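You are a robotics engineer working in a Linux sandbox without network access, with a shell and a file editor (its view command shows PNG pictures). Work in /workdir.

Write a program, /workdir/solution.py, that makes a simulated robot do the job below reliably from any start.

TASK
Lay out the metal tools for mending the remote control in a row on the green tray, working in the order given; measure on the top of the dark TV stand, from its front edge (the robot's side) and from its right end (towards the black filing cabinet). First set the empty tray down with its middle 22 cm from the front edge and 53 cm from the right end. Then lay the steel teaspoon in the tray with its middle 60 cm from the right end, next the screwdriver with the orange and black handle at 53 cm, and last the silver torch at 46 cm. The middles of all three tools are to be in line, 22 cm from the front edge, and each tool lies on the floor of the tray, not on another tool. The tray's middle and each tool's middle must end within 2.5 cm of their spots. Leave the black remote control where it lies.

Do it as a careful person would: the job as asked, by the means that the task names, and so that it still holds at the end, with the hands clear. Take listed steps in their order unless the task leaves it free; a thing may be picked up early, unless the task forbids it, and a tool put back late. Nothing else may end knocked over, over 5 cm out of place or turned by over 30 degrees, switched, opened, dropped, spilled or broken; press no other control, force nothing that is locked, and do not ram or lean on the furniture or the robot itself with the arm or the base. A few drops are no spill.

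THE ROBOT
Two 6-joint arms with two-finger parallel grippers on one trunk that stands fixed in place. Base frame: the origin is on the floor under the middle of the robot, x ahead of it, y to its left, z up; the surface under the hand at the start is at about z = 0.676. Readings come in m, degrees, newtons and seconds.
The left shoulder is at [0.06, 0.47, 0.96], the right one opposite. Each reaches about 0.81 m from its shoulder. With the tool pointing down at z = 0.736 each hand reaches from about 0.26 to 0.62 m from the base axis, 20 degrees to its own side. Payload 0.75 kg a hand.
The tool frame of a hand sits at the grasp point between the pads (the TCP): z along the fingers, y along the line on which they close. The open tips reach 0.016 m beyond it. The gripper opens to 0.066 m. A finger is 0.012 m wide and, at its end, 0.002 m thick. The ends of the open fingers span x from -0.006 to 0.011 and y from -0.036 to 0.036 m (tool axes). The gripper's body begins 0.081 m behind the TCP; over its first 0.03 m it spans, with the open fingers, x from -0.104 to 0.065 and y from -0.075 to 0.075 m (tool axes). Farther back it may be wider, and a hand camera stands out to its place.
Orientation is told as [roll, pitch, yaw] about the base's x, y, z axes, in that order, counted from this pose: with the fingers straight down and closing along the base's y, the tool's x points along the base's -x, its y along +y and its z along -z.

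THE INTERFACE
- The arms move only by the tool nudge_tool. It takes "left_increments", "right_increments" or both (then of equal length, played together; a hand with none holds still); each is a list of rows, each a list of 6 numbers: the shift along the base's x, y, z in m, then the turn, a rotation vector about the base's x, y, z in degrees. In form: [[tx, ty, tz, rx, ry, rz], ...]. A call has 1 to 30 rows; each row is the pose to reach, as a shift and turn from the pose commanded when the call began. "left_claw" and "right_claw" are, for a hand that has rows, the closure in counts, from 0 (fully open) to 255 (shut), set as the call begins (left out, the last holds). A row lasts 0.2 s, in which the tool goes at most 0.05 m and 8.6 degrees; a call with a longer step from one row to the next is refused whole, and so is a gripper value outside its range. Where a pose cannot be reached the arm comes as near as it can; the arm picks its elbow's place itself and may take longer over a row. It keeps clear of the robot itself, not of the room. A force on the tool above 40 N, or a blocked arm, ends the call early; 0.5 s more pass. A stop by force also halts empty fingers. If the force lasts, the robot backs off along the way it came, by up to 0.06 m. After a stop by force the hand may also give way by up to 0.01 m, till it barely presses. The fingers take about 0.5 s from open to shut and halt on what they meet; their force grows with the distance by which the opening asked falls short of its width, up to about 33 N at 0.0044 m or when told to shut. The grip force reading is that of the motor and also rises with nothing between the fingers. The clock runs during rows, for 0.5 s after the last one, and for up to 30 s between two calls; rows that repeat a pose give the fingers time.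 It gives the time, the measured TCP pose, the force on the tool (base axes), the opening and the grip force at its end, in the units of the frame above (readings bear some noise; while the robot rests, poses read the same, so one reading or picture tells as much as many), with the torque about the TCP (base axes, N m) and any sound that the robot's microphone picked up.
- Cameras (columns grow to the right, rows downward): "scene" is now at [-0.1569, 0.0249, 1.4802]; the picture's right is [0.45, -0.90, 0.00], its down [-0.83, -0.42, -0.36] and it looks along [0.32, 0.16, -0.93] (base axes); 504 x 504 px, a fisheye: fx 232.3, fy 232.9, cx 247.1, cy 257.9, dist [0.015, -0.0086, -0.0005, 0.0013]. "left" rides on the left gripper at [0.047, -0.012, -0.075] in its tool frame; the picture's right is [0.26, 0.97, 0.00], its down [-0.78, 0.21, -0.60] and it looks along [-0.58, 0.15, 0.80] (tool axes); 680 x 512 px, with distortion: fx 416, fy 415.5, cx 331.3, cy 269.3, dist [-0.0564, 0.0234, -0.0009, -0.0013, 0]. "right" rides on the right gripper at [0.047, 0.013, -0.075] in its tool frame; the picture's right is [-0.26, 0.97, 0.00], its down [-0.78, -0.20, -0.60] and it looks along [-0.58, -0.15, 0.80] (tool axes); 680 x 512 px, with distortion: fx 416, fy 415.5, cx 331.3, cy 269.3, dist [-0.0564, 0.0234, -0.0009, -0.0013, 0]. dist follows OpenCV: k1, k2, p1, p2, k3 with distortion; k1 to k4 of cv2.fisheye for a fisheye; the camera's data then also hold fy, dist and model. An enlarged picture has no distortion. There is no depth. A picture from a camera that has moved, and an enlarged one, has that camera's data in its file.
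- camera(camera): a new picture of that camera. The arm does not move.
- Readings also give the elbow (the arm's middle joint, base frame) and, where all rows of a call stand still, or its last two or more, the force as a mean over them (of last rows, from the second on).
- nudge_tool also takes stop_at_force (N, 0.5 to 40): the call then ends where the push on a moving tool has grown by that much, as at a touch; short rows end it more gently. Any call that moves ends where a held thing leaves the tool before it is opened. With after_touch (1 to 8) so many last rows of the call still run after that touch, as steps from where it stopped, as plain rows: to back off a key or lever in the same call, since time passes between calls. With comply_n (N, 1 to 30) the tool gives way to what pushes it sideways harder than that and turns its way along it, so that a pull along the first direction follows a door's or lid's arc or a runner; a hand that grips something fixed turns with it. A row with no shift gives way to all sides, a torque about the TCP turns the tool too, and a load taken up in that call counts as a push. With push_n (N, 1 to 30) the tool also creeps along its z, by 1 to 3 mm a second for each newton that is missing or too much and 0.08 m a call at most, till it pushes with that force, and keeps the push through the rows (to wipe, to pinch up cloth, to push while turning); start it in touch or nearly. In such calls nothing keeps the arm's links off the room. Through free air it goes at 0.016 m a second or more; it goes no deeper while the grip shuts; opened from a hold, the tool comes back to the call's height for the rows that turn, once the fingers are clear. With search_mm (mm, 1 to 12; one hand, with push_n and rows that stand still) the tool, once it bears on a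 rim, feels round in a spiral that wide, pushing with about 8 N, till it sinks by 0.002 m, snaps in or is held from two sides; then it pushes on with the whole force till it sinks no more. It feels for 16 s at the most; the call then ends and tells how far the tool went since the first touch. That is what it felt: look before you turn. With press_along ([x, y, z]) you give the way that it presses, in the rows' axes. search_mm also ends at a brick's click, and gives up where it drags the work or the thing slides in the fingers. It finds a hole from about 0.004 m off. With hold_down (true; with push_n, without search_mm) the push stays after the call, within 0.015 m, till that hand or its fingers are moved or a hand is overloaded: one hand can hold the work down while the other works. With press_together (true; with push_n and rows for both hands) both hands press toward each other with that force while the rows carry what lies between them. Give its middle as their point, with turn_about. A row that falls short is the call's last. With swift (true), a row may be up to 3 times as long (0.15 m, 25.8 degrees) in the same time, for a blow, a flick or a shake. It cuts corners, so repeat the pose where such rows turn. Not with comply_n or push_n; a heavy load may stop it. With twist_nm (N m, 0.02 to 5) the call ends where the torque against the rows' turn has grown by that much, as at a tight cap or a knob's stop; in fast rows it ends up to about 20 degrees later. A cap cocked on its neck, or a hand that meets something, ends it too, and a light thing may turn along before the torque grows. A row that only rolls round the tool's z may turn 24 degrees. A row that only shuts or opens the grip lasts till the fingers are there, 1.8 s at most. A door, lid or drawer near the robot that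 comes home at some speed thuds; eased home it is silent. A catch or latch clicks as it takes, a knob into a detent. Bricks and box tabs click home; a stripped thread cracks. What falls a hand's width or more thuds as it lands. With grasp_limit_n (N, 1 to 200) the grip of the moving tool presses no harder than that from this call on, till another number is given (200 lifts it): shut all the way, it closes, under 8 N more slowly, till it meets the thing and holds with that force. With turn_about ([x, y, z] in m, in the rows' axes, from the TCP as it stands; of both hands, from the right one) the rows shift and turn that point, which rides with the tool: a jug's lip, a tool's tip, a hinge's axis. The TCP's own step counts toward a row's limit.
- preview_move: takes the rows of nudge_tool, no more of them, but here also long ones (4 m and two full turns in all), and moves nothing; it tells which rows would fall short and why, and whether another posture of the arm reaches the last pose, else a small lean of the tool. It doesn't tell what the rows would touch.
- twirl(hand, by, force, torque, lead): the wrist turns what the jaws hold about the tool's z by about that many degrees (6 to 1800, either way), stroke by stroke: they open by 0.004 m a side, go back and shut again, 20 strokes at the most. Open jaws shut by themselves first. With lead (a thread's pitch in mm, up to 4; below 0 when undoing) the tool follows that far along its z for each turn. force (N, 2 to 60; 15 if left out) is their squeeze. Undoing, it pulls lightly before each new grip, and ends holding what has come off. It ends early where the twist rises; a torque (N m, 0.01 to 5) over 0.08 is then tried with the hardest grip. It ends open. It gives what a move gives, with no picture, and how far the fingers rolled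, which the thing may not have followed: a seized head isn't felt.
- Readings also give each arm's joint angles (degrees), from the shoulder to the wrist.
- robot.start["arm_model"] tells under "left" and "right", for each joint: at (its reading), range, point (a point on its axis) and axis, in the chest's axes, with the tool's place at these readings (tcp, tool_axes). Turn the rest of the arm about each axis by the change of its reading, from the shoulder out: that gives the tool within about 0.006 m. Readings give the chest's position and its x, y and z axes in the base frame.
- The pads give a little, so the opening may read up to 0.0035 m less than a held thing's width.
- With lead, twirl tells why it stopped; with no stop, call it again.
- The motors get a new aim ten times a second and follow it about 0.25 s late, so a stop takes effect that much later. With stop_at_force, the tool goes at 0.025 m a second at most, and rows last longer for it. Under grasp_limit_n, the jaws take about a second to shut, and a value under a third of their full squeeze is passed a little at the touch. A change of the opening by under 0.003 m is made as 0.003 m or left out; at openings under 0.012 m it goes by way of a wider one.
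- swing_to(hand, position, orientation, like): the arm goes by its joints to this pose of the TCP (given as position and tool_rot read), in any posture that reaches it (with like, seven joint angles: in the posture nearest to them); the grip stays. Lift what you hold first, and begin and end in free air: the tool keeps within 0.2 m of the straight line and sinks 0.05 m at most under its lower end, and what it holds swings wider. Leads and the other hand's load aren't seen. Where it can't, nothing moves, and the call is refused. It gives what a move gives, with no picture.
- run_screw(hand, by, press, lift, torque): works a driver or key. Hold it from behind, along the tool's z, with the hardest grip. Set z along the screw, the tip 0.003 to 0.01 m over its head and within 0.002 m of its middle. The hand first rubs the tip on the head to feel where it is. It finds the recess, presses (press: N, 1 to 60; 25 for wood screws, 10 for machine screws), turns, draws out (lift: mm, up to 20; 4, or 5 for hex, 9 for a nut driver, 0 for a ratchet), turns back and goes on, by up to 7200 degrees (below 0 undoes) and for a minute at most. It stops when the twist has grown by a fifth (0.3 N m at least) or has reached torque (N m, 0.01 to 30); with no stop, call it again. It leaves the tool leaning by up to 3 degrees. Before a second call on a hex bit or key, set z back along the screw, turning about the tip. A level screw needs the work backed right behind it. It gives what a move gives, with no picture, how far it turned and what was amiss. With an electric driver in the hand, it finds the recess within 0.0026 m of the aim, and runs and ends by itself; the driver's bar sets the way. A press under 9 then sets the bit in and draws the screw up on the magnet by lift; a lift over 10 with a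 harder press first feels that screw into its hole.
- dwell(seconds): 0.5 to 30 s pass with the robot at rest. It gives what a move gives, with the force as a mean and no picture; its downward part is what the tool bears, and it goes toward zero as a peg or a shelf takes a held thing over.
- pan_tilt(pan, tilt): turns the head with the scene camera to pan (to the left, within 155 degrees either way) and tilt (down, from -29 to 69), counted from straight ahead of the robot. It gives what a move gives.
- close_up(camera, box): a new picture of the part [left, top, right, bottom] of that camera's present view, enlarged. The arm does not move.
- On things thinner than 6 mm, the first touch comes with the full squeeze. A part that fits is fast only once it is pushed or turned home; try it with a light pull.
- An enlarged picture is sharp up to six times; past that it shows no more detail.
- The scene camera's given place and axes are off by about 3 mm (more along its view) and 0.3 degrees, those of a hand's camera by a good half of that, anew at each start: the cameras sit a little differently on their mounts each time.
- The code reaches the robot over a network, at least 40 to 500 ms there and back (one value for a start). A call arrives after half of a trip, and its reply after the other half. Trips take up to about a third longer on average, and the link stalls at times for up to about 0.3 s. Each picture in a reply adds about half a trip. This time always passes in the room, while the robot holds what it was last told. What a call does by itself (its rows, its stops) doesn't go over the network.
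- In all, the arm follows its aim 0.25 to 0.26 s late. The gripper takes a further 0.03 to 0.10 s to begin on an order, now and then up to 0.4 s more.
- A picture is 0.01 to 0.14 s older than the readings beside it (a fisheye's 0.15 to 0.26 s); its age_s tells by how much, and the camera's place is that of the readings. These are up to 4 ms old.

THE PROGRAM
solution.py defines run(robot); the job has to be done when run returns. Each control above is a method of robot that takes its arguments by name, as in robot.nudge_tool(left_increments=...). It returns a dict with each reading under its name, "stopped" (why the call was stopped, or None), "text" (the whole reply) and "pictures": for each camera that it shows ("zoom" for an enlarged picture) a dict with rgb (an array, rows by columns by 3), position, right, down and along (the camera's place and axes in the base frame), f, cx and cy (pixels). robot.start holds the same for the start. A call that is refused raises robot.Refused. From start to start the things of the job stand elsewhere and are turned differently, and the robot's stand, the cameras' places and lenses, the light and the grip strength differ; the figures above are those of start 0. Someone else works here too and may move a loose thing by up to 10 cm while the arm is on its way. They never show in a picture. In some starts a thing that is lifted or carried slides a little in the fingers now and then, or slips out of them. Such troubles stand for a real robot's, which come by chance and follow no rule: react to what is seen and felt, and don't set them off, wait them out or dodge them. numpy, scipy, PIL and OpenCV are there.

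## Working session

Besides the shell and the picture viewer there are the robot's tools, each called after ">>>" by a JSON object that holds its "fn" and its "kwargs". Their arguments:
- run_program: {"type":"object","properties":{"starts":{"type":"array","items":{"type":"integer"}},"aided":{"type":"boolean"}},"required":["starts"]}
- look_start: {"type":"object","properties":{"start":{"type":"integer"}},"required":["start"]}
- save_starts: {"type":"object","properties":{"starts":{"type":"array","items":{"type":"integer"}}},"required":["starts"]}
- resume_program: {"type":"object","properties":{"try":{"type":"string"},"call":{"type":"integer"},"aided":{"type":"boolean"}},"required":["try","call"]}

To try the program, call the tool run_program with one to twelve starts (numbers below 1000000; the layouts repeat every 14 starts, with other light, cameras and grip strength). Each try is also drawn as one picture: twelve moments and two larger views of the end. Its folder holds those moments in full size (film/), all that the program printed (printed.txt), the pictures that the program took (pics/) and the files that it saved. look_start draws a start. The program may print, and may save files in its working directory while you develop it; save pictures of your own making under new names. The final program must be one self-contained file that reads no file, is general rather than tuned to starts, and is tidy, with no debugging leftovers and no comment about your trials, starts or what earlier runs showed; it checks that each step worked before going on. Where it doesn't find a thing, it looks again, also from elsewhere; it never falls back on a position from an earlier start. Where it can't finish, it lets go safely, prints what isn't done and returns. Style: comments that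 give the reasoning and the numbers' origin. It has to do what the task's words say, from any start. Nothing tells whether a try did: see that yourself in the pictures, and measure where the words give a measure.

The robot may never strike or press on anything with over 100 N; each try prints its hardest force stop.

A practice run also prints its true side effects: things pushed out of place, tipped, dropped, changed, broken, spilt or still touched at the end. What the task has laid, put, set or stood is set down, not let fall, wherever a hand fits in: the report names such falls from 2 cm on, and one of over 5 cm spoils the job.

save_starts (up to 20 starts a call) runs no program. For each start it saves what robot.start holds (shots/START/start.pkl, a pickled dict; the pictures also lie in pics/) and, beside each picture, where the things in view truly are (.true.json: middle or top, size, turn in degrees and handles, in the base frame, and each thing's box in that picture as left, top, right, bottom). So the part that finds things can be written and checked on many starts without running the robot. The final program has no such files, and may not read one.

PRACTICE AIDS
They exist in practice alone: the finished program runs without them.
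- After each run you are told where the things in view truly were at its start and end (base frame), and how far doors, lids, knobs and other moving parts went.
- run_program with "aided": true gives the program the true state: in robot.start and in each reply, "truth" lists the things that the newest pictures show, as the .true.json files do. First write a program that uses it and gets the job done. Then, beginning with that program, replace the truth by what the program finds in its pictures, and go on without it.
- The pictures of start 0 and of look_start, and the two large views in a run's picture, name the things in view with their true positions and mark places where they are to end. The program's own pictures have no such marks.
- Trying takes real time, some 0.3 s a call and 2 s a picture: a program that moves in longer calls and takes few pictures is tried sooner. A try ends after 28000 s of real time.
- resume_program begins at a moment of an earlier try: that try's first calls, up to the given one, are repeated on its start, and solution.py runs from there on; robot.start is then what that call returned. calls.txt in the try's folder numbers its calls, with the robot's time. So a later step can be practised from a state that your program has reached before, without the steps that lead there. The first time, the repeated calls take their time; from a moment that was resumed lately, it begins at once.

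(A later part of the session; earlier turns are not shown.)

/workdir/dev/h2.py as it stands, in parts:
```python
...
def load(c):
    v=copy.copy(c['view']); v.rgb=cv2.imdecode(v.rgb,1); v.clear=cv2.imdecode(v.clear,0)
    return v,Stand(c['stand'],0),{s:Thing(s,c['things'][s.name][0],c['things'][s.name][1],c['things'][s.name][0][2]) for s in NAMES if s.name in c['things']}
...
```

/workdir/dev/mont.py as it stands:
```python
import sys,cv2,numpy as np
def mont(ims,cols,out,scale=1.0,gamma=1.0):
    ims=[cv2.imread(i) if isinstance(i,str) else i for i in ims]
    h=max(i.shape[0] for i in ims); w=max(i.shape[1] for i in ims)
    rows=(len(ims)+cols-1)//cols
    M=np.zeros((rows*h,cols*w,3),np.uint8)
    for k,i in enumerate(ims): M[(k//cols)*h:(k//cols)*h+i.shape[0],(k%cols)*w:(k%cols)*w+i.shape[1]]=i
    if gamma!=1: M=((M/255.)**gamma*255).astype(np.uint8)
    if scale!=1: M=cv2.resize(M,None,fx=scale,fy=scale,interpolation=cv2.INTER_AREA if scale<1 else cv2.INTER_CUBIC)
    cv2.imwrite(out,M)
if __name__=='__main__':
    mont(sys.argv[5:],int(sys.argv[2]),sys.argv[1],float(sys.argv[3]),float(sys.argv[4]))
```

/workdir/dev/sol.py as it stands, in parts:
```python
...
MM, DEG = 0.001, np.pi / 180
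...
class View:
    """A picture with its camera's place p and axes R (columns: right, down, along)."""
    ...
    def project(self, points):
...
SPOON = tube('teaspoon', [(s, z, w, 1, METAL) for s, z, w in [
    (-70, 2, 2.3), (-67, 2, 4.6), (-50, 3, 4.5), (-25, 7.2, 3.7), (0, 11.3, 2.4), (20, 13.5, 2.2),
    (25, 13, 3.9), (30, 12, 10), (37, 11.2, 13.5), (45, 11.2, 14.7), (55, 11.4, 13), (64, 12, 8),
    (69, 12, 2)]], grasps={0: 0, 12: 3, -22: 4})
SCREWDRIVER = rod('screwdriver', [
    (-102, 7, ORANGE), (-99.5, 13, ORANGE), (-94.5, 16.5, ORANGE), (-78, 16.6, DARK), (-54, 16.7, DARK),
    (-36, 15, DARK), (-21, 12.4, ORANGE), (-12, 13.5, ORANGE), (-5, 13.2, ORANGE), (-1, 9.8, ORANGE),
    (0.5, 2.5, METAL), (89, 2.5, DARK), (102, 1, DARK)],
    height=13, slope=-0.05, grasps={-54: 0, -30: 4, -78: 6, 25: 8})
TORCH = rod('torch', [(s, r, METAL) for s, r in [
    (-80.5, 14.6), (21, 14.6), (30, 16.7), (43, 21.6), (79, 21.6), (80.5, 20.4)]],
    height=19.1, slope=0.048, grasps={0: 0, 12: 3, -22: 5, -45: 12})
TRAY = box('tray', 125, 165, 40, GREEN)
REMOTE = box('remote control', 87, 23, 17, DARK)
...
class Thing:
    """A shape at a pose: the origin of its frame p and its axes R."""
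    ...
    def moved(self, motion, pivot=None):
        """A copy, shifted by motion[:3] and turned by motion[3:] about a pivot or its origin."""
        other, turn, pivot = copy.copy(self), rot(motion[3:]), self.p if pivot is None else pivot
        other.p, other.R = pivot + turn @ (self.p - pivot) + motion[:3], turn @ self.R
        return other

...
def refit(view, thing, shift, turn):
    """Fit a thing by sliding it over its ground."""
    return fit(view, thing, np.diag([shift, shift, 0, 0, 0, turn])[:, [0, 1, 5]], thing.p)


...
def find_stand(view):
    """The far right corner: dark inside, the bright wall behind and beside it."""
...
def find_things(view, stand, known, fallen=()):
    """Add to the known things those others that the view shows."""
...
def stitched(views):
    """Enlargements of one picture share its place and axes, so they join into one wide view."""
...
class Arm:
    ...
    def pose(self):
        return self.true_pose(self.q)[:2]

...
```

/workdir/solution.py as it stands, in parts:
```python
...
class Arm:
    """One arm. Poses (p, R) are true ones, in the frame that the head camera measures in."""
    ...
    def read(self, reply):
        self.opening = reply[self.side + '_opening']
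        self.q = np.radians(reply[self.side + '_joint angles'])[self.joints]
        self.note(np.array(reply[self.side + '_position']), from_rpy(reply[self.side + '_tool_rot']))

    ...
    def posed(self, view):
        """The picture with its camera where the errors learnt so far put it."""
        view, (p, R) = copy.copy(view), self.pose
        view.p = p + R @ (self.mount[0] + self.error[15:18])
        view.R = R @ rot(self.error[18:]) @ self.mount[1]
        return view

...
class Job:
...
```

View /workdir/tmp/s.jpg

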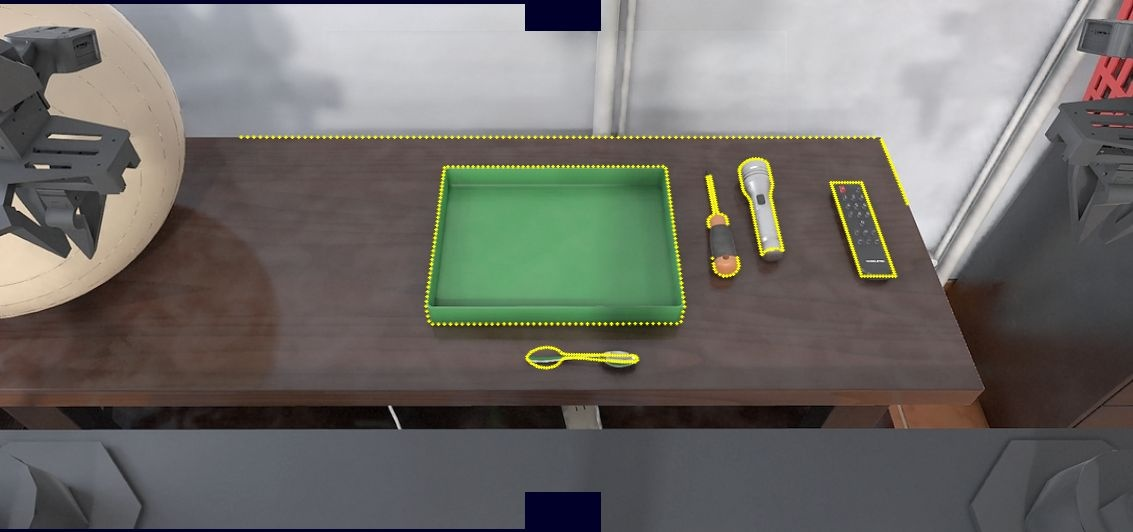

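```bash
cd /workdir; R=runs/021_start1413; awk -F'[][]' '{split($2,a," "); if (a[1]>=169 && a[1]<=193) print}' $R/dev.txt | cut -c1-170; ls $R/film; python3 dev/mont.py tmp/m.jpg 3 0.8 1 $R/v034_*.jpg $R/v038_*.jpg $R/v040_*.jpg $R/v041_*.jpg  $R/v047_*.jpg $R/v048_*.jpg; python3 dev/mont.py tmp/s.jpg 1 1 1 $R/v036_*.jpg $R/v042_*.jpg; python3 - <<'E'
import pickle
s,c=pickle.load(open('/workdir/runs/021_start1413/calls.pkl','rb'))
for i in (182,183,184): print(i,c[i][0],c[i][2]['text'][:900],'\n')
E
```

```text
[169   271] SURVEY 36 5.9s goal [523  11] tray [525   8] 1 | scre [ 636 -205] -0 | torc [ 594 -297] 0 | teas [524  79] 1 | remo [ 480 -430] 0
[169   271] PLAN r:scre c13 g0+p-20 r10,10 ->0.524,0.011,1 2.6s unsettled ['scre']
[169   271] >> right hand: screwdriver to x 0.524, y 0.011
[170   283]   grip 66.0 -> 65.7 0.1
[171   286]   move r [ 535 -229  155] miss [0.1 1.7 5.1] F [-13.9, -8.4, 3.1] op 65.7
[172   286]   cal 37 dp [ 0.4  0.1 -0.7] {'st': 0.89, 'tray': 0.89, 'scre': 0.93, 'torc': 0.81}
[172   286]   sight [ 637.8 -205.9] -0.1 pitch 0 was [ 636.4 -204.7]
[173   288]   move r [ 558 -220   95] miss [-2.2  1.2 -0.3] F [-14.9, -6.9, 6.3] op 65.7
[174   288]   cal 38 dp [ 0.  -0.1 -0. ] {'st': 0.87, 'scre': 0.93, 'torc': 0.85}
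[174   288]   sight [ 638.2 -206.1] -0.1 pitch 0 was [ 637.8 -205.9]
[175   291]   grip 54.0 -> 53.6 0.2
[176   292]   move r [ 570 -214   65] miss [-0.6  0.  -1.3] F [-15.2, -8.4, 7.0] op 53.6
[177   292]   cal 39 dp [0.1 0.  0.2] {'st': 0.88, 'scre': 0.9}
[177   292]   sight [ 638.  -206.3] -0.2 pitch 0 was [ 638.2 -206.1]
[178   295]   move r [ 578 -210   43] miss [ 0.9  0.1 -1.1] F [-15.5, -7.7, 8.0] op 53.6
[179   295]   cal 40 dp [ 0.1 -0.   0.2] {'st': 0.85, 'scre': 0.88}
[179   295]   sight [ 637.6 -206.4] -0.2 pitch 0 was [ 638.  -206.3]
[180   297]   move r [ 584 -207   25] miss [ 0.5 -0.2 -0.1] F [-16.0, -8.1, 7.6] op 53.6
[181   299]   grip 0.0 -> 33.5 20.7
[181   299]   blocked [ 2 22] of 26 0.1s
[182   300]   move r [ 584 -206   45] miss [1.7 0.8 2.5] F [19.2, 8.7, -11.7] op 33.5
[183   302]   move r [ 580 -197   88] miss [1.7 1.7 4. ] F [8.2, 3.7, -10.9] op 33.5
[184   302]   held 41 agree 0.5 slide [ 1.  -0.3 -1.2] [ 0.3  0.2 -1.4] seen [ 633. -198.  733.] -1.0
[185   306] STOP stopped in row 12 (right hand): the held thing left the tool; the comm [[0.2395, 0.3797, 1.0475], [0.483, -0.0206, 0.7692]]
[186   306]   move r [481  -8  93] miss [-1.5 -1.  -4.6] F [-0.9, -0.5, -8.0] op 0.0
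[187   308]   grip 43.4 -> 43.2 0.0
[188   310]   move r [462 -17 155] miss [ -8.6  -6.1 -22.5] F [17.5, 18.6, -4.5] op 43.2
[189   314]   move r [ 260 -440  374] miss [-2.3 -5.4 -8.8] F [1.3, 1.3, -8.1] op 43.2
[190   314] >> the right arm stopped: stopped in row 12 (right hand): the held thing left the tool; the commanded pose is now the measured one
[193   314] SURVEY 42 5.4s goal [523  11] tray [482 114] 6 | scre [575   6] -41 | torc [ 594 -298] 1 | teas [473 181] 5 | remo [ 480 -430] 0
[193   314] PLAN l:scre c14 g0+p-20 r0,0 ->0.603,0.331,-0 0.8s unsettled ['scre']
[193   314] >> left hand: screwdriver to x 0.603, y 0.331
00_0s.png
01_25s.png
02_50s.png
03_92s.png
04_130s.png
05_164s.png
06_209s.png
07_261s.png
08_332s.png
09_435s.png
10_541s.png
11_647s.png
182 nudge_tool t: 301.6
left_position: [0.2395, 0.3797, 1.0475]
left_tool_rot: [0.1, 0.6, 0.2]
left_force: [-0.2, 0.8, -0.3]
left_torque: [-0.01, 0.01, 0.04]
left_opening: 0.0212
left_grip_force: 0.0
left_joint angles: [26.5, -29.8, 0.0, 120.3, 0.2, 90.1, 26.6]
left_elbow: [-0.0271, 0.513, 1.2498]
right_position: [0.5777, -0.2114, 0.7608]
right_tool_rot: [12.4, -16.5, -10.1]
right_force: [8.2, 3.7, -10.9]
right_torque: [0.22, -0.19, -0.02]
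right_opening: 0.0335
right_grip_force: 20.8
right_joint angles: [26.4, 47.6, 0.0, 77.0, 0.8, 34.9, 34.1]
right_elbow: [0.294, -0.3542, 1.1181]
right joints allow a turn about the tool's z of: [140.0, -210.0]
chest position: [0.0, -0.0001, 0.96]
chest axes: [[1.0, 0.0, 0.0], [0.0, 1.0, 0.0], [0.0, 0.0, 1.0]]
head pan, tilt: [0.0, 50.0] 

183 camera taken 

184 nudge_tool t: 305.5
left_position: [0.2395, 0.3797, 1.0475]
left_tool_rot: [0.1, 0.6, 0.2]
left_force: [-1.1, 0.6, 0.4]
left_torque: [0.01, -0.01, -0.01]
left_opening: 0.0212
left_grip_force: 0.1
left_joint angles: [26.5, -29.8, 0.0, 120.3, 0.2, 90.1, 26.6]
left_elbow: [-0.0271, 0.513, 1.2498]
right_position: [0.483, -0.0206, 0.7692]
right_tool_rot: [12.6, -16.5, -10.1]
right_force: [5.3, 6.6, 0.4]
right_torque: [-0.33, 0.15, -0.01]
right_opening: 0.0
right_grip_force: 16.8
right_joint angles: [49.1, 54.9, 0.0, 60.4, -10.1, 45.8, 63.2]
right_elbow: [0.2429, -0.2591, 1.0841]
right joints allow a turn about the tool's z of: [110.0, -230.0]
chest position: [0.0, -0.0001, 0.96]
chest axes: [[1.0, 0.0, 0.0], [0.0, 1.0, 0.0], [0.0, 0.0, 1.0]]
head pan, tilt: [0.0, 50.0]
stopped in row 12 (right hand): the held thing left the tool; the commanded pose is now the measured one 
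```

View /workdir/tmp/m.jpg

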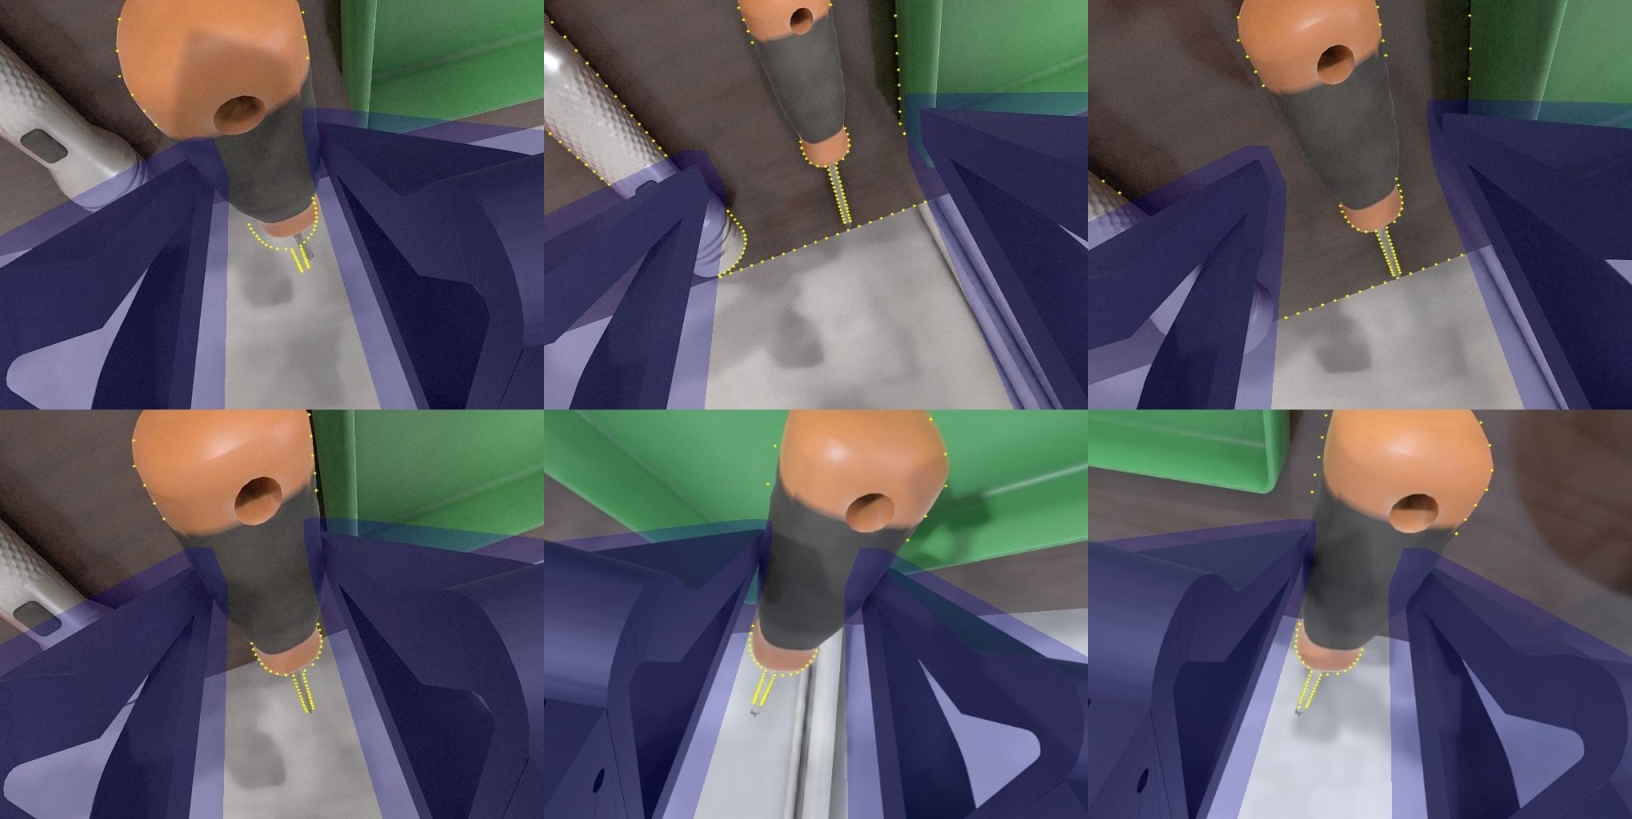

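View /workdir/tmp/s.jpg

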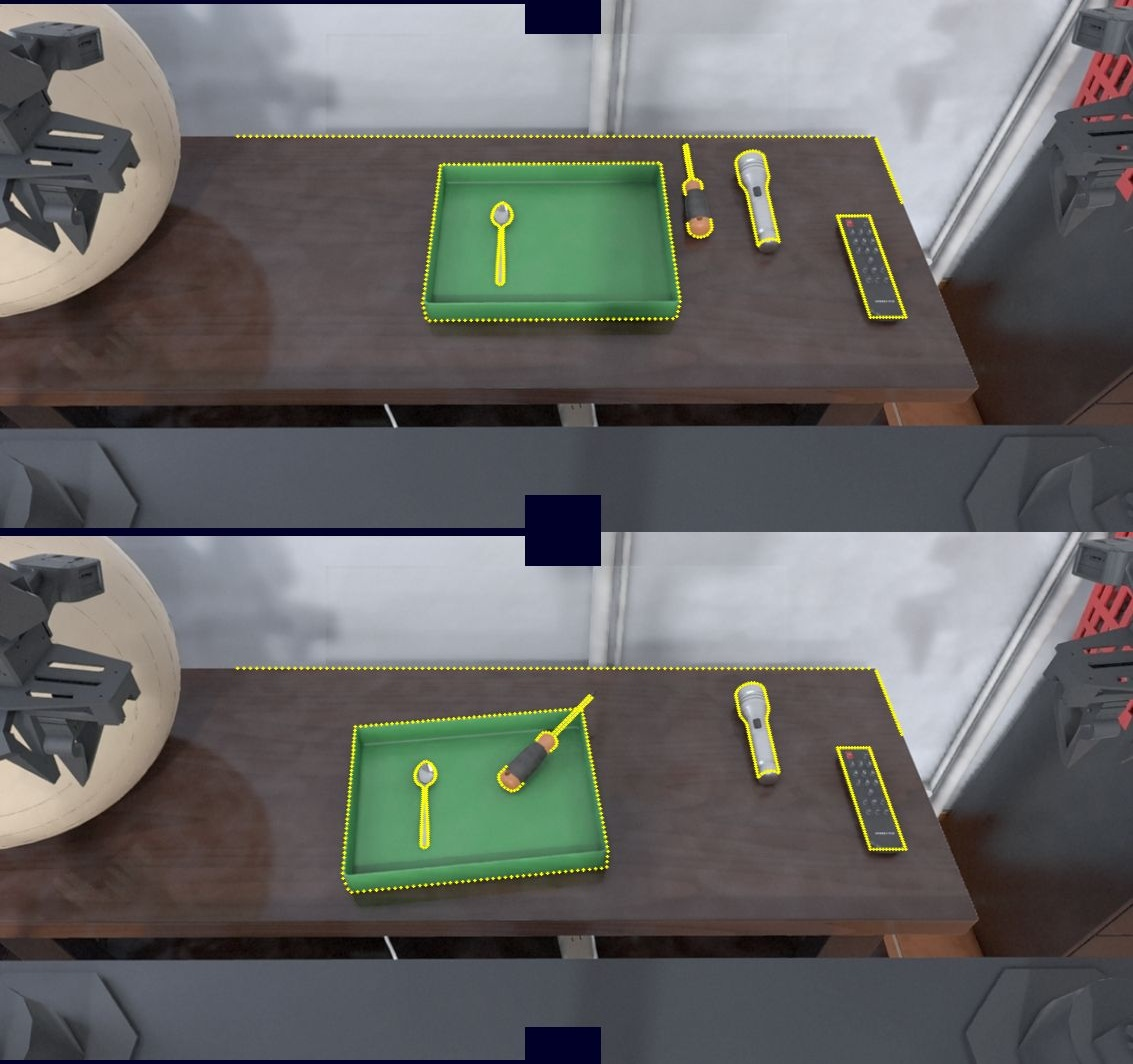

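```bash
cd /workdir; ls dev; cat dev/h6.py | head -60
```

```text
base.py
e1.py
e2.py
e3.py
e4.py
e5.py
ed.py
f1.py
fit0.py
h1.py
h2.py
h3.py
h4.py
h5.py
h6.py
h7.py
lg.py
m.png
mont.py
p1.py
p2.py
p3.py
p4.py
p5.py
p6.py
res.py
s1.py
s2.py
s3.py
sab.py
show.py
sol.py
st1.py
st2.py
st3.py
t1.py
t10.py
t11.py
t12.py
t13.py
t2.py
t3.py
t4.py
t5.py
t6.py
t7.py
t8.py
t9.py
wrap.py
x1.py
# head surveys of earlier runs: score and agreement of the true spoon and of phantoms
from h2 import *
def surveys(f):
    start,calls=pickle.load(open(f,'rb')); T={t['name']:t for t in start['truth']}; run=[]; seen=set()
    for i,(n,k,q) in enumerate(calls):
        T.update({t['name']:t for t in q.get('truth',[])})
        run=run+[q] if n=='close_up' else []
        if len(run)==3:
            key=(*np.round(T['teaspoon']['centre'],2),*np.round(T['tent peg tray']['centre'],1))
            if key in seen: continue
            seen.add(key); vs=[]
            for q in run:
                p=dict(q['pictures']['zoom']); p['rgb']=cv2.imdecode(p['rgb'],1); vs.append(View(p))
            yield i,stitched(vs),dict(T)
def one(f):
    R=[]
    for i,v,T in surveys(f):
        stand=find_stand(v)
        if not stand: continue
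        sp=T['teaspoon']; s=Thing(SPOON,sp['centre'],np.radians(sp['yaw'])); on=.67<sp['centre'][2]<.72
        things=find_things(v,stand,{SPOON:Thing(SPOON,[0,3],0),REMOTE:Thing(REMOTE,[0,3],0)})
        free=top_of(v,stand); tones=tones_of(v)
        def above(image):
            image=np.where(free,image-np.median(image[free]),0); coded=np.clip(128+100*image,0,255).astype(np.uint8)
            return image-(cv2.medianBlur(coded,101)-128.0)/100
        ng=np.clip(1-1.5*tones[...,1],0,1); d=above(tones[...,0])
        maps={'lit':np.clip(d/.55,0,1)*ng,'abs2':np.clip(np.maximum(cv2.dilate(d.astype(np.float32),np.ones((3,3),np.uint8))/.55,(-d-.15)/.3),0,1)*ng}
        fr=free.copy()
        for sh in (SCREWDRIVER,TORCH):
            if sh in things: fr&=~cover(v,things[sh].surface,2)
        out={}
        for name,m in maps.items():
            z=TOP+SPOON.surface[:,2].mean()+3*MM; res=[]
            for score,xy,yaw in search([(from_above(v,m*fr,z),tool_templates(SPOON)[0])],np.arange(0,360,5)*DEG,3):
                if score<.2: continue
                t,a=refit(v,Thing(SPOON,xy,yaw,ground(np.r_[xy,TOP],things.get(TRAY))),6*MM,2.5*DEG)
                near=on and np.linalg.norm((t.p-s.p)[:2])<.08; s.p[2]=t.p[2]
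                res.append((score,a,near,near and t.differs(s)<.02,t.p[:2],t.yaw))
            out[name]=res
        R.append((f.split('/')[-2],i,float(on and sp['centre'][0]>.25),sp,out))
    return R
if __name__=='__main__':
    import multiprocessing as mp
    fs=sorted(sum([glob.glob(f'/workdir/runs/{r}*/calls.pkl') for r in sys.argv[1:]],[]))
    pickle.dump(sum(mp.Pool(2).map(one,fs,1),[]),open('/workdir/tmp/h6.pkl','wb'))
```

```bash
cd /workdir; export OMP_NUM_THREADS=1; head -20 dev/h2.py; cat > dev/h8.py <<'E'
# head surveys: the spoon's fit either way round
import sys,glob,pickle; sys.path[:0]=['/workdir/dev']
from sol import *
import sol
def surveys(f):
    start,calls=pickle.load(open(f,'rb')); T={t['name']:t for t in start.get('truth',[])}; run=[]; seen=set()
    for i,(n,k,q) in enumerate(calls):
        T.update({t['name']:t for t in q.get('truth',[])})
        run=run+[q] if n=='close_up' else []
        if len(run)==3:
            key=(*np.round(T['teaspoon']['centre'],2),*np.round(T['tent peg tray']['centre'],1)) if T else i
            if key in seen: continue
            seen.add(key); vs=[]
            for q in run:
                p=dict(q['pictures']['zoom']); p['rgb']=cv2.imdecode(p['rgb'],1); vs.append(View(p))
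            yield i,stitched(vs),dict(T)
if __name__=='__main__':
  for i,v,T in surveys('/workdir/runs/021_start1408/calls.pkl'):
    if i not in (94,111): continue
    stand=find_stand(v)
    os=sol.search
    def s2(*a):
        r=os(*a); print('  search',[(round(s,2),np.round(xy,3).tolist(),round(y/DEG)) for s,xy,y in r]); return r
    sol.search=s2
    th=find_things(v,stand,{REMOTE:Thing(REMOTE,[0,3],0)}); sol.search=os
    t=th[SPOON]
    for turn in (0,np.pi):
        u,a=refit(v,t.moved(np.r_[0,0,0,0,0,turn]),6*MM,2.5*DEG); print(i,u.p,u.yaw/DEG,a)
    x,y=v.project(t.p).astype(int); cv2.imwrite('/workdir/tmp/s.jpg',cv2.resize(v.rgb[y-40:y+40,x-90:x+90,::-1],None,fx=5,fy=5,interpolation=cv2.INTER_CUBIC))
E
python3 dev/h8.py
```

```text
# cache hand views (posed by calibrating on the truth) for offline tests of finding the spoon
import sys,glob,pickle,os; sys.path[:0]=['/workdir/dev']
from sol import *
NAMES={TRAY:'tent peg tray',SPOON:'teaspoon',SCREWDRIVER:'cross screwdriver',TORCH:'torch',REMOTE:'remote control'}
def one(f):
    start,calls=pickle.load(open(f,'rb')); name=f.split('/')[-2]; out=[]
    class Rb:
        def camera(s,camera):
            p=dict(s.rep['pictures'][camera]); p['rgb']=cv2.imdecode(p['rgb'],1); return {'pictures':{camera:p}}
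    Rb.start=start; rb=Rb(); arms={s:Arm(rb,s) for s in ('left','right')}; T={t['name']:t for t in start['truth']}; seen=collections.Counter()
    for i,(n,k,q) in enumerate(calls):
        T.update({t['name']:t for t in q.get('truth',[])})
        if 'left_position' in q:
            for a in arms.values(): a.read(q)
        if n!='camera' or k['camera']=='scene' or 'teaspoon' not in T: continue
        arm=arms[k['camera']]; h=arm.pose[0][2]-TOP
        if arm.opening<.06 or h<.10: continue
        key=(arm.side,*np.round(arm.reading[0]/.02),*np.round(T['teaspoon']['centre'],2),*np.round(T['tent peg tray']['centre'],2)); seen[key]+=1
        if seen[key]>1: continue
        rb.rep=q; top=T['tv stand top']['top']; stand=Stand([top[0]+.225,top[1]-.509],0); things={}
  search [(0.68, [0.568, -0.23], 0), (0.43, [0.468, -0.235], 185), (0.37, [0.55, -0.283], 325)]
  search [(0.83, [0.585, -0.298], 0), (0.72, [0.588, -0.3], 180), (0.4, [0.645, -0.308], 160)]
  search [(0.36, [0.338, -0.038], 90), (0.34, [0.338, -0.04], 275), (0.31, [0.335, -0.103], 265)]
94 [ 0.33750146 -0.02983936  0.676     ] 92.58395099960505 0.5016308801832581
94 [ 0.33677701 -0.02926427  0.676     ] -89.0021356748962 0.6741820626261081
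  search [(0.68, [0.568, -0.23], 0), (0.43, [0.468, -0.235], 185), (0.37, [0.55, -0.283], 325)]
  search [(0.83, [0.585, -0.298], 0), (0.72, [0.588, -0.3], 180), (0.4, [0.645, -0.308], 160)]
  search [(0.36, [0.338, -0.038], 90), (0.34, [0.338, -0.04], 275), (0.31, [0.335, -0.103], 265)]
111 [ 0.3374785  -0.02983521  0.676     ] 92.64865393220562 0.49861137508564846
111 [ 0.33673669 -0.02909621  0.676     ] -89.06181057127893 0.6831730007820577
```

View /workdir/tmp/s.jpg

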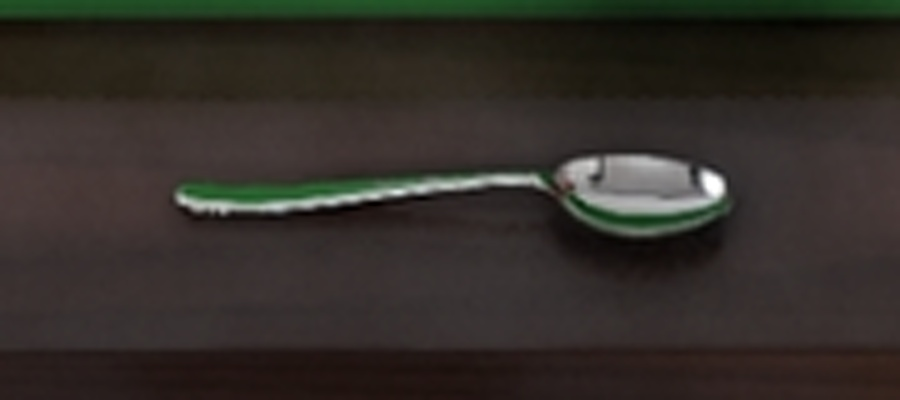

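```bash
cd /workdir; export OMP_NUM_THREADS=1; cat dev/h7.py | head -20; python3 - <<'E'
import pickle,numpy as np
R=pickle.load(open('tmp/h6.pkl','rb')); print(len(R))
for cue in ('lit','abs2'):
    tr=[(round(s,2),round(a,2)) for r in R for s,a,near,ok,*_ in r[4][cue] if ok]
    rv=[(round(s,2),round(a,2)) for r in R for s,a,near,ok,*_ in r[4][cue] if near and not ok]
    ph=[(round(s,2),round(a,2)) for r in R for s,a,near,ok,*_ in r[4][cue] if not near]
    print(cue,'true low',sorted(tr)[:25]); print(' near-wrong',sorted(rv,key=lambda x:-x[1])[:12]); print(' phantom',sorted(ph,key=lambda x:-x[1])[:16])
E
```

```text
import pickle,numpy as np
R=pickle.load(open('/workdir/tmp/h6.pkl','rb')); print(len(R))
for m in R[0][4]:
    print('==',m)
    T=[(r[0][1:3]+'_'+r[0][9:],r[1],max([(x[0],x[1]) for x in r[4][m] if x[3]],default=(0,0))) for r in R if r[2]>.75]
    print('true',len(T),' '.join(f'{n}/{i}:{s:.2f},{a:.2f}' for n,i,(s,a) in T if s+a<1.2))
    P=sorted([(x[0]+x[1],x[0],x[1],r[0][1:3]+'_'+r[0][9:],r[1],x[4]) for r in R for x in r[4][m] if not x[2]],key=lambda x:-x[0])[:14]
    print('phantom',' '.join(f'{n}/{i}:{s:.2f},{a:.2f}@{p[0]:.2f},{p[1]:.2f}' for _,s,a,n,i,p in P))
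194
lit true low [(0.38, np.float64(0.65)), (0.4, np.float64(0.47)), (0.4, np.float64(0.51)), (0.41, np.float64(0.52)), (0.45, np.float64(0.83)), (0.46, np.float64(0.8)), (0.46, np.float64(0.84)), (0.5, np.float64(0.74)), (0.51, np.float64(0.51)), (0.51, np.float64(0.89)), (0.52, np.float64(0.69)), (0.52, np.float64(0.76)), (0.53, np.float64(0.86)), (0.53, np.float64(0.86)), (0.53, np.float64(0.9)), (0.55, np.float64(0.63)), (0.55, np.float64(0.68)), (0.55, np.float64(0.83)), (0.55, np.float64(0.9)), (0.56, np.float64(0.89)), (0.56, np.float64(0.89)), (0.56, np.float64(0.91)), (0.57, np.float64(0.87)), (0.57, np.float64(0.88)), (0.58, np.float64(0.9))]
 near-wrong [(0.58, np.float64(0.68)), (0.52, np.float64(0.67)), (0.55, np.float64(0.67)), (0.55, np.float64(0.66)), (0.46, np.float64(0.65)), (0.56, np.float64(0.63)), (0.57, np.float64(0.63)), (0.49, np.float64(0.63)), (0.54, np.float64(0.63)), (0.5, np.float64(0.62)), (0.55, np.float64(0.61)), (0.59, np.float64(0.61))]
 phantom [(0.26, np.float64(0.45)), (0.27, np.float64(0.41)), (0.26, np.float64(0.37)), (0.25, np.float64(0.36)), (0.23, np.float64(0.34)), (0.27, np.float64(0.33)), (0.25, np.float64(0.33)), (0.26, np.float64(0.33)), (0.26, np.float64(0.33)), (0.25, np.float64(0.33)), (0.25, np.float64(0.33)), (0.25, np.float64(0.33)), (0.25, np.float64(0.33)), (0.26, np.float64(0.32)), (0.26, np.float64(0.32)), (0.25, np.float64(0.32))]
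abs2 true low [(0.42, np.float64(0.76)), (0.43, np.float64(0.43)), (0.43, np.float64(0.63)), (0.43, np.float64(0.83)), (0.47, np.float64(0.51)), (0.49, np.float64(0.83)), (0.49, np.float64(0.84)), (0.5, np.float64(0.51)), (0.5, np.float64(0.69)), (0.51, np.float64(0.51)), (0.54, np.float64(0.74)), (0.54, np.float64(0.82)), (0.55, np.float64(0.76)), (0.56, np.float64(0.78)), (0.56, np.float64(0.85)), (0.56, np.float64(0.86)), (0.56, np.float64(0.9)), (0.57, np.float64(0.68)), (0.57, np.float64(0.85)), (0.57, np.float64(0.86)), (0.58, np.float64(0.89)), (0.58, np.float64(0.9)), (0.59, np.float64(0.84)), (0.59, np.float64(0.85)), (0.59, np.float64(0.85))]
 near-wrong [(0.6, np.float64(0.68)), (0.58, np.float64(0.67)), (0.55, np.float64(0.65)), (0.49, np.float64(0.63)), (0.57, np.float64(0.63)), (0.61, np.float64(0.63)), (0.51, np.float64(0.63)), (0.5, np.float64(0.63)), (0.59, np.float64(0.62)), (0.56, np.float64(0.62)), (0.59, np.float64(0.62)), (0.52, np.float64(0.61))]
 phantom [(0.57, np.float64(0.45)), (0.56, np.float64(0.42)), (0.51, np.float64(0.42)), (0.55, np.float64(0.41)), (0.55, np.float64(0.41)), (0.55, np.float64(0.41)), (0.52, np.float64(0.41)), (0.51, np.float64(0.41)), (0.51, np.float64(0.41)), (0.41, np.float64(0.41)), (0.57, np.float64(0.41)), (0.57, np.float64(0.41)), (0.58, np.float64(0.41)), (0.57, np.float64(0.41)), (0.57, np.float64(0.41)), (0.57, np.float64(0.41))]
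```

```bash
cd /workdir; export OMP_NUM_THREADS=1; sed -n 20,50p dev/h2.py; ls -la tmp | head -40; ls tmp | wc -l
```

```text
        rb.rep=q; top=T['tv stand top']['top']; stand=Stand([top[0]+.225,top[1]-.509],0); things={}
        for sh in NAMES:
            t=T.get(NAMES[sh])
            if t: things[sh]=Thing(sh,t['centre'],np.radians(t['yaw']+90*(sh is REMOTE)))
        for sh in TOOLS:
            if sh in things: things[sh].p[2]=ground(things[sh].p,things[TRAY])
        v=arm.picture(); arm.calibrate(v,[stand]+[t for s,t in things.items() if s not in (SPOON,REMOTE)]); v=arm.posed(v)
        there='teaspoon' in {t['name'] for t in q.get('truth',[])}
        v.rgb=cv2.imencode('.png',v.rgb)[1]; v.clear=cv2.imencode('.png',v.clear)[1]
        out.append(dict(name=name,i=i,side=arm.side,h=h,view=v,stand=stand.p,things={s.name:(t.p,t.yaw) for s,t in things.items()},spoon=T['teaspoon'],there=there))
    return out
def load(c):
    v=copy.copy(c['view']); v.rgb=cv2.imdecode(v.rgb,1); v.clear=cv2.imdecode(v.clear,0)
    return v,Stand(c['stand'],0),{s:Thing(s,c['things'][s.name][0],c['things'][s.name][1],c['things'][s.name][0][2]) for s in NAMES if s.name in c['things']}
if __name__=='__main__':
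    import multiprocessing as mp
    fs=sorted(sum([glob.glob(f'/workdir/runs/{r}*/calls.pkl') for r in sys.argv[2:]],[]))
    res=sum(mp.Pool(2).map(one,fs,1),[]); pickle.dump(res,open(sys.argv[1],'wb')); print(len(res))
total 449732
drwxr-xr-x  2 agent agent      4096 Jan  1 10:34 .
drwxr-xr-x 12 agent agent      4096 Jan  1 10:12 ..
-rw-r--r--  1 agent agent   1876404 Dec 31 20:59 a.png
-rw-r--r--  1 agent agent   4070539 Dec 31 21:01 a1.png
-rw-r--r--  1 agent agent   3422057 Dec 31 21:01 a12.png
-rw-r--r--  1 agent agent   3270952 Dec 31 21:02 a6.png
-rw-r--r--  1 agent agent   3417885 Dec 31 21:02 a7.png
-rw-r--r--  1 agent agent   1869170 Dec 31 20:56 b.png
-rw-r--r--  1 agent agent   1070115 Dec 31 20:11 c.png
-rw-r--r--  1 agent agent  18577858 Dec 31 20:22 fits_004_start9.pkl
-rw-r--r--  1 agent agent  40581794 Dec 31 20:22 fits_005_start1.pkl
-rw-r--r--  1 agent agent  40582300 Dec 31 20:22 fits_005_start12.pkl
-rw-r--r--  1 agent agent  40588858 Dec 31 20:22 fits_005_start6.pkl
-rw-r--r--  1 agent agent  40582135 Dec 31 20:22 fits_005_start7.pkl
-rw-r--r--  1 agent agent    135227 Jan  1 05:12 h1.pkl
-rw-r--r--  1 agent agent 252575197 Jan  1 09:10 h2.pkl
-rw-r--r--  1 agent agent    203881 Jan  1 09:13 h4.pkl
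-rw-r--r--  1 agent agent    167900 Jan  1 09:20 h6.pkl
-rw-r--r--  1 agent agent     73511 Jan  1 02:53 keep.py
-rw-r--r--  1 agent agent    292488 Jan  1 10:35 m.jpg
-rw-r--r--  1 agent agent   1781758 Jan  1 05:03 m.png
-rw-r--r--  1 agent agent   2643569 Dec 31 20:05 m0.png
-rw-r--r--  1 agent agent   2363076 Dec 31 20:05 m1.png
-rw-r--r--  1 agent agent     22549 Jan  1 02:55 mc1.txt
-rw-r--r--  1 agent agent     63625 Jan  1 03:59 mc2.txt
-rw-r--r--  1 agent agent       579 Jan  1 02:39 mc_16.pkl
-rw-r--r--  1 agent agent       579 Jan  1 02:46 mc_39.pkl
-rw-r--r--  1 agent agent       579 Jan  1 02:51 mc_58.pkl
-rw-r--r--  1 agent agent       579 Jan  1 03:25 mc_90.pkl
-rw-r--r--  1 agent agent     11751 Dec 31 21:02 o.txt
-rw-r--r--  1 agent agent     22226 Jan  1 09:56 p2_new.txt
-rw-r--r--  1 agent agent     36621 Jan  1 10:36 s.jpg
-rw-r--r--  1 agent agent    132455 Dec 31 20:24 sets.pkl
-rw-r--r--  1 agent agent      7473 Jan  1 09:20 spoon_grips.txt
32
```

```bash
cd /workdir; export OMP_NUM_THREADS=1; cat > dev/r1.py <<'E'
# replay recorded runs with their own code; cache the hand views of sight and in_hand
import sys,glob,pickle,types,copy,cv2,numpy as np
def one(d):
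    src=open(d+'/solution.py').read().split('# ======== development wrapper')[0]
    m=types.ModuleType('m'); exec(src,m.__dict__); m.print=lambda *a: None
    start,calls=pickle.load(open(d+'/calls.pkl','rb')); S={'i':0}; out=[]
    class Rb:
        class Refused(Exception): pass
        def __getattr__(s,n):
            def f(**k):
                n0,k0,q=calls[S['i']]; assert n0==n,(d,S['i'],n0,n); S['i']+=1
                q=dict(q); q['pictures']={c:{**p,'rgb':cv2.imdecode(p['rgb'],1)} for c,p in q['pictures'].items()}; return q
            return f
    Rb.start=start
    def pack(v):
        d=dict(v.__dict__); d['rgb']=cv2.imencode('.png',v.rgb)[1]; d['clear']=cv2.imencode('.png',v.clear)[1]; return d
    pic=m.Arm.picture
    def picture(a): S['v']=pic(a); return S['v']
    m.Arm.picture=picture
    sight,held=m.Job.sight,m.Job.in_hand
    def s2(job,arm,thing,close=False):
        r=None
        try: r=sight(job,arm,thing,close); return r
        finally: out.append(dict(kind='sight',run=d[-13:],i=S['i'],close=close,view=pack(arm.posed(S['v'])),shape=thing.shape.name,before=(thing.p,thing.R),after=r and (r.p,r.R),unsettled=thing.shape in job.unsettled))
    def h2(job,arm,shape,grip):
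        r=held(job,arm,shape,grip); out.append(dict(kind='held',run=d[-13:],i=S['i'],view=pack(S['v']),shape=shape.name,before=(r[0].p,r[0].R),pose=arm.pose)); return r
    m.Job.sight,m.Job.in_hand=s2,h2
    try: m.run(Rb())
    except AssertionError as e: print('diverged',e)
    pickle.dump(out,open(f"/workdir/tmp/r1_{d.split('/')[-1]}.pkl",'wb')); return d,len(out),S['i'],len(calls)
if __name__=='__main__':
    import multiprocessing as mp
    for r in mp.Pool(2).imap(one,sorted(sum([glob.glob(f'/workdir/runs/{r}*') for r in sys.argv[1:]],[]))): print(r,flush=True)
E
rm -f tmp/fits_*.pkl; timeout 570 python3 dev/r1.py 020 021
```

```text
('/workdir/runs/020_start1400', 40, 246, 246)
('/workdir/runs/020_start1401', 31, 200, 200)
('/workdir/runs/020_start1402', 37, 235, 235)
('/workdir/runs/020_start1403', 28, 178, 178)
('/workdir/runs/020_start1404', 34, 209, 209)
('/workdir/runs/020_start1405', 35, 218, 218)
('/workdir/runs/020_start1406', 46, 273, 273)
('/workdir/runs/021_start1407', 31, 202, 202)
('/workdir/runs/021_start1408', 69, 389, 389)
('/workdir/runs/021_start1409', 28, 179, 179)
('/workdir/runs/021_start1410', 67, 384, 384)
('/workdir/runs/021_start1411', 38, 242, 242)
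('/workdir/runs/021_start1412', 30, 187, 187)
('/workdir/runs/021_start1413', 69, 411, 411)
```

```bash
cd /workdir; export OMP_NUM_THREADS=1; cat > dev/r2.py <<'E'
import sys,glob,pickle; sys.path[:0]=['/workdir/dev']
from sol import *
SH={s.name:s for s in (SPOON,SCREWDRIVER,TORCH,TRAY)}
def view(d):
    v=View.__new__(View); v.__dict__.update(d); v.rgb=cv2.imdecode(v.rgb,1); v.clear=cv2.imdecode(v.clear,0); return v
def thing(name,pose):
    t=Thing(SH[name],pose[0],0); t.p,t.R=pose; return t
def cases(): return [c for f in sorted(glob.glob('/workdir/tmp/r1_*.pkl')) for c in pickle.load(open(f,'rb'))]
def one(c):
    v=view(c['view']); t=thing(c['shape'],c['after'] or c['before'])
    a=refit(v,t,3*MM,1.2*DEG)[1]; r=t.moved(np.r_[0,0,0,0,0,np.pi]); u,b=refit(v,r,25*MM,6*DEG)
    return c['run'][-4:],c['i'],c['shape'][:4],round(float(a),2),round(float(b),2),round(np.linalg.norm(u.p-t.p)/MM)
if __name__=='__main__':
    import multiprocessing as mp
    R=mp.Pool(2).map(one,[c for c in cases() if c['kind']=='sight' and not c['close'] and c['shape']!='tray'])
    print(len(R))
    for r in sorted(R,key=lambda r:r[3]-r[4])[:50]: print(r)
E
python3 dev/r2.py
```

```text
192
('1408', 226, 'teas', 0.44, 0.92, 2)
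('1408', 224, 'teas', 0.48, 0.95, 2)
('1408', 168, 'teas', 0.45, 0.84, 1)
('1408', 235, 'teas', 0.5, 0.87, 3)
('1408', 179, 'teas', 0.48, 0.84, 4)
('1408', 181, 'teas', 0.44, 0.78, 3)
('1408', 237, 'teas', 0.48, 0.78, 5)
('1408', 170, 'teas', 0.43, 0.72, 4)
('1408', 208, 'teas', 0.57, 0.78, 4)
('1408', 190, 'teas', 0.57, 0.77, 2)
('1408', 115, 'teas', 0.6, 0.77, 1)
('1408', 117, 'teas', 0.57, 0.74, 2)
('1408', 149, 'teas', 0.6, 0.77, 3)
('1408', 210, 'teas', 0.55, 0.72, 4)
('1408', 192, 'teas', 0.57, 0.73, 3)
('1408', 135, 'teas', 0.56, 0.72, 4)
('1408', 99, 'teas', 0.61, 0.76, 5)
('1408', 101, 'teas', 0.57, 0.72, 4)
('1408', 151, 'teas', 0.58, 0.73, 3)
('1408', 133, 'teas', 0.62, 0.76, 5)
('1408', 262, 'teas', 0.63, 0.75, 1)
('1408', 264, 'teas', 0.59, 0.69, 1)
('1411', 142, 'teas', 0.46, 0.44, 3)
('1409', 149, 'torc', 0.74, 0.66, 12)
('1400', 151, 'torc', 0.76, 0.67, 15)
('1401', 99, 'teas', 0.77, 0.66, 5)
('1400', 216, 'torc', 0.78, 0.66, 10)
('1408', 294, 'teas', 0.76, 0.64, 2)
('1412', 156, 'torc', 0.79, 0.67, 11)
('1400', 49, 'teas', 0.8, 0.67, 2)
('1407', 36, 'teas', 0.82, 0.69, 0)
('1408', 292, 'teas', 0.78, 0.65, 1)
('1410', 356, 'torc', 0.8, 0.67, 10)
('1409', 151, 'torc', 0.7, 0.56, 8)
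('1401', 170, 'torc', 0.78, 0.64, 11)
('1402', 54, 'teas', 0.83, 0.69, 4)
('1408', 359, 'torc', 0.79, 0.65, 12)
('1411', 140, 'teas', 0.63, 0.49, 7)
('1401', 101, 'teas', 0.76, 0.61, 6)
('1407', 174, 'torc', 0.74, 0.59, 12)
('1410', 294, 'torc', 0.76, 0.61, 14)
('1401', 168, 'torc', 0.84, 0.68, 4)
('1411', 52, 'teas', 0.82, 0.66, 2)
('1411', 207, 'torc', 0.82, 0.66, 4)
('1409', 83, 'teas', 0.78, 0.62, 5)
('1410', 292, 'torc', 0.78, 0.62, 8)
('1412', 90, 'teas', 0.81, 0.65, 3)
('1413', 105, 'teas', 0.82, 0.65, 0)
('1400', 51, 'teas', 0.79, 0.62, 1)
('1404', 111, 'teas', 0.83, 0.65, 5)
```

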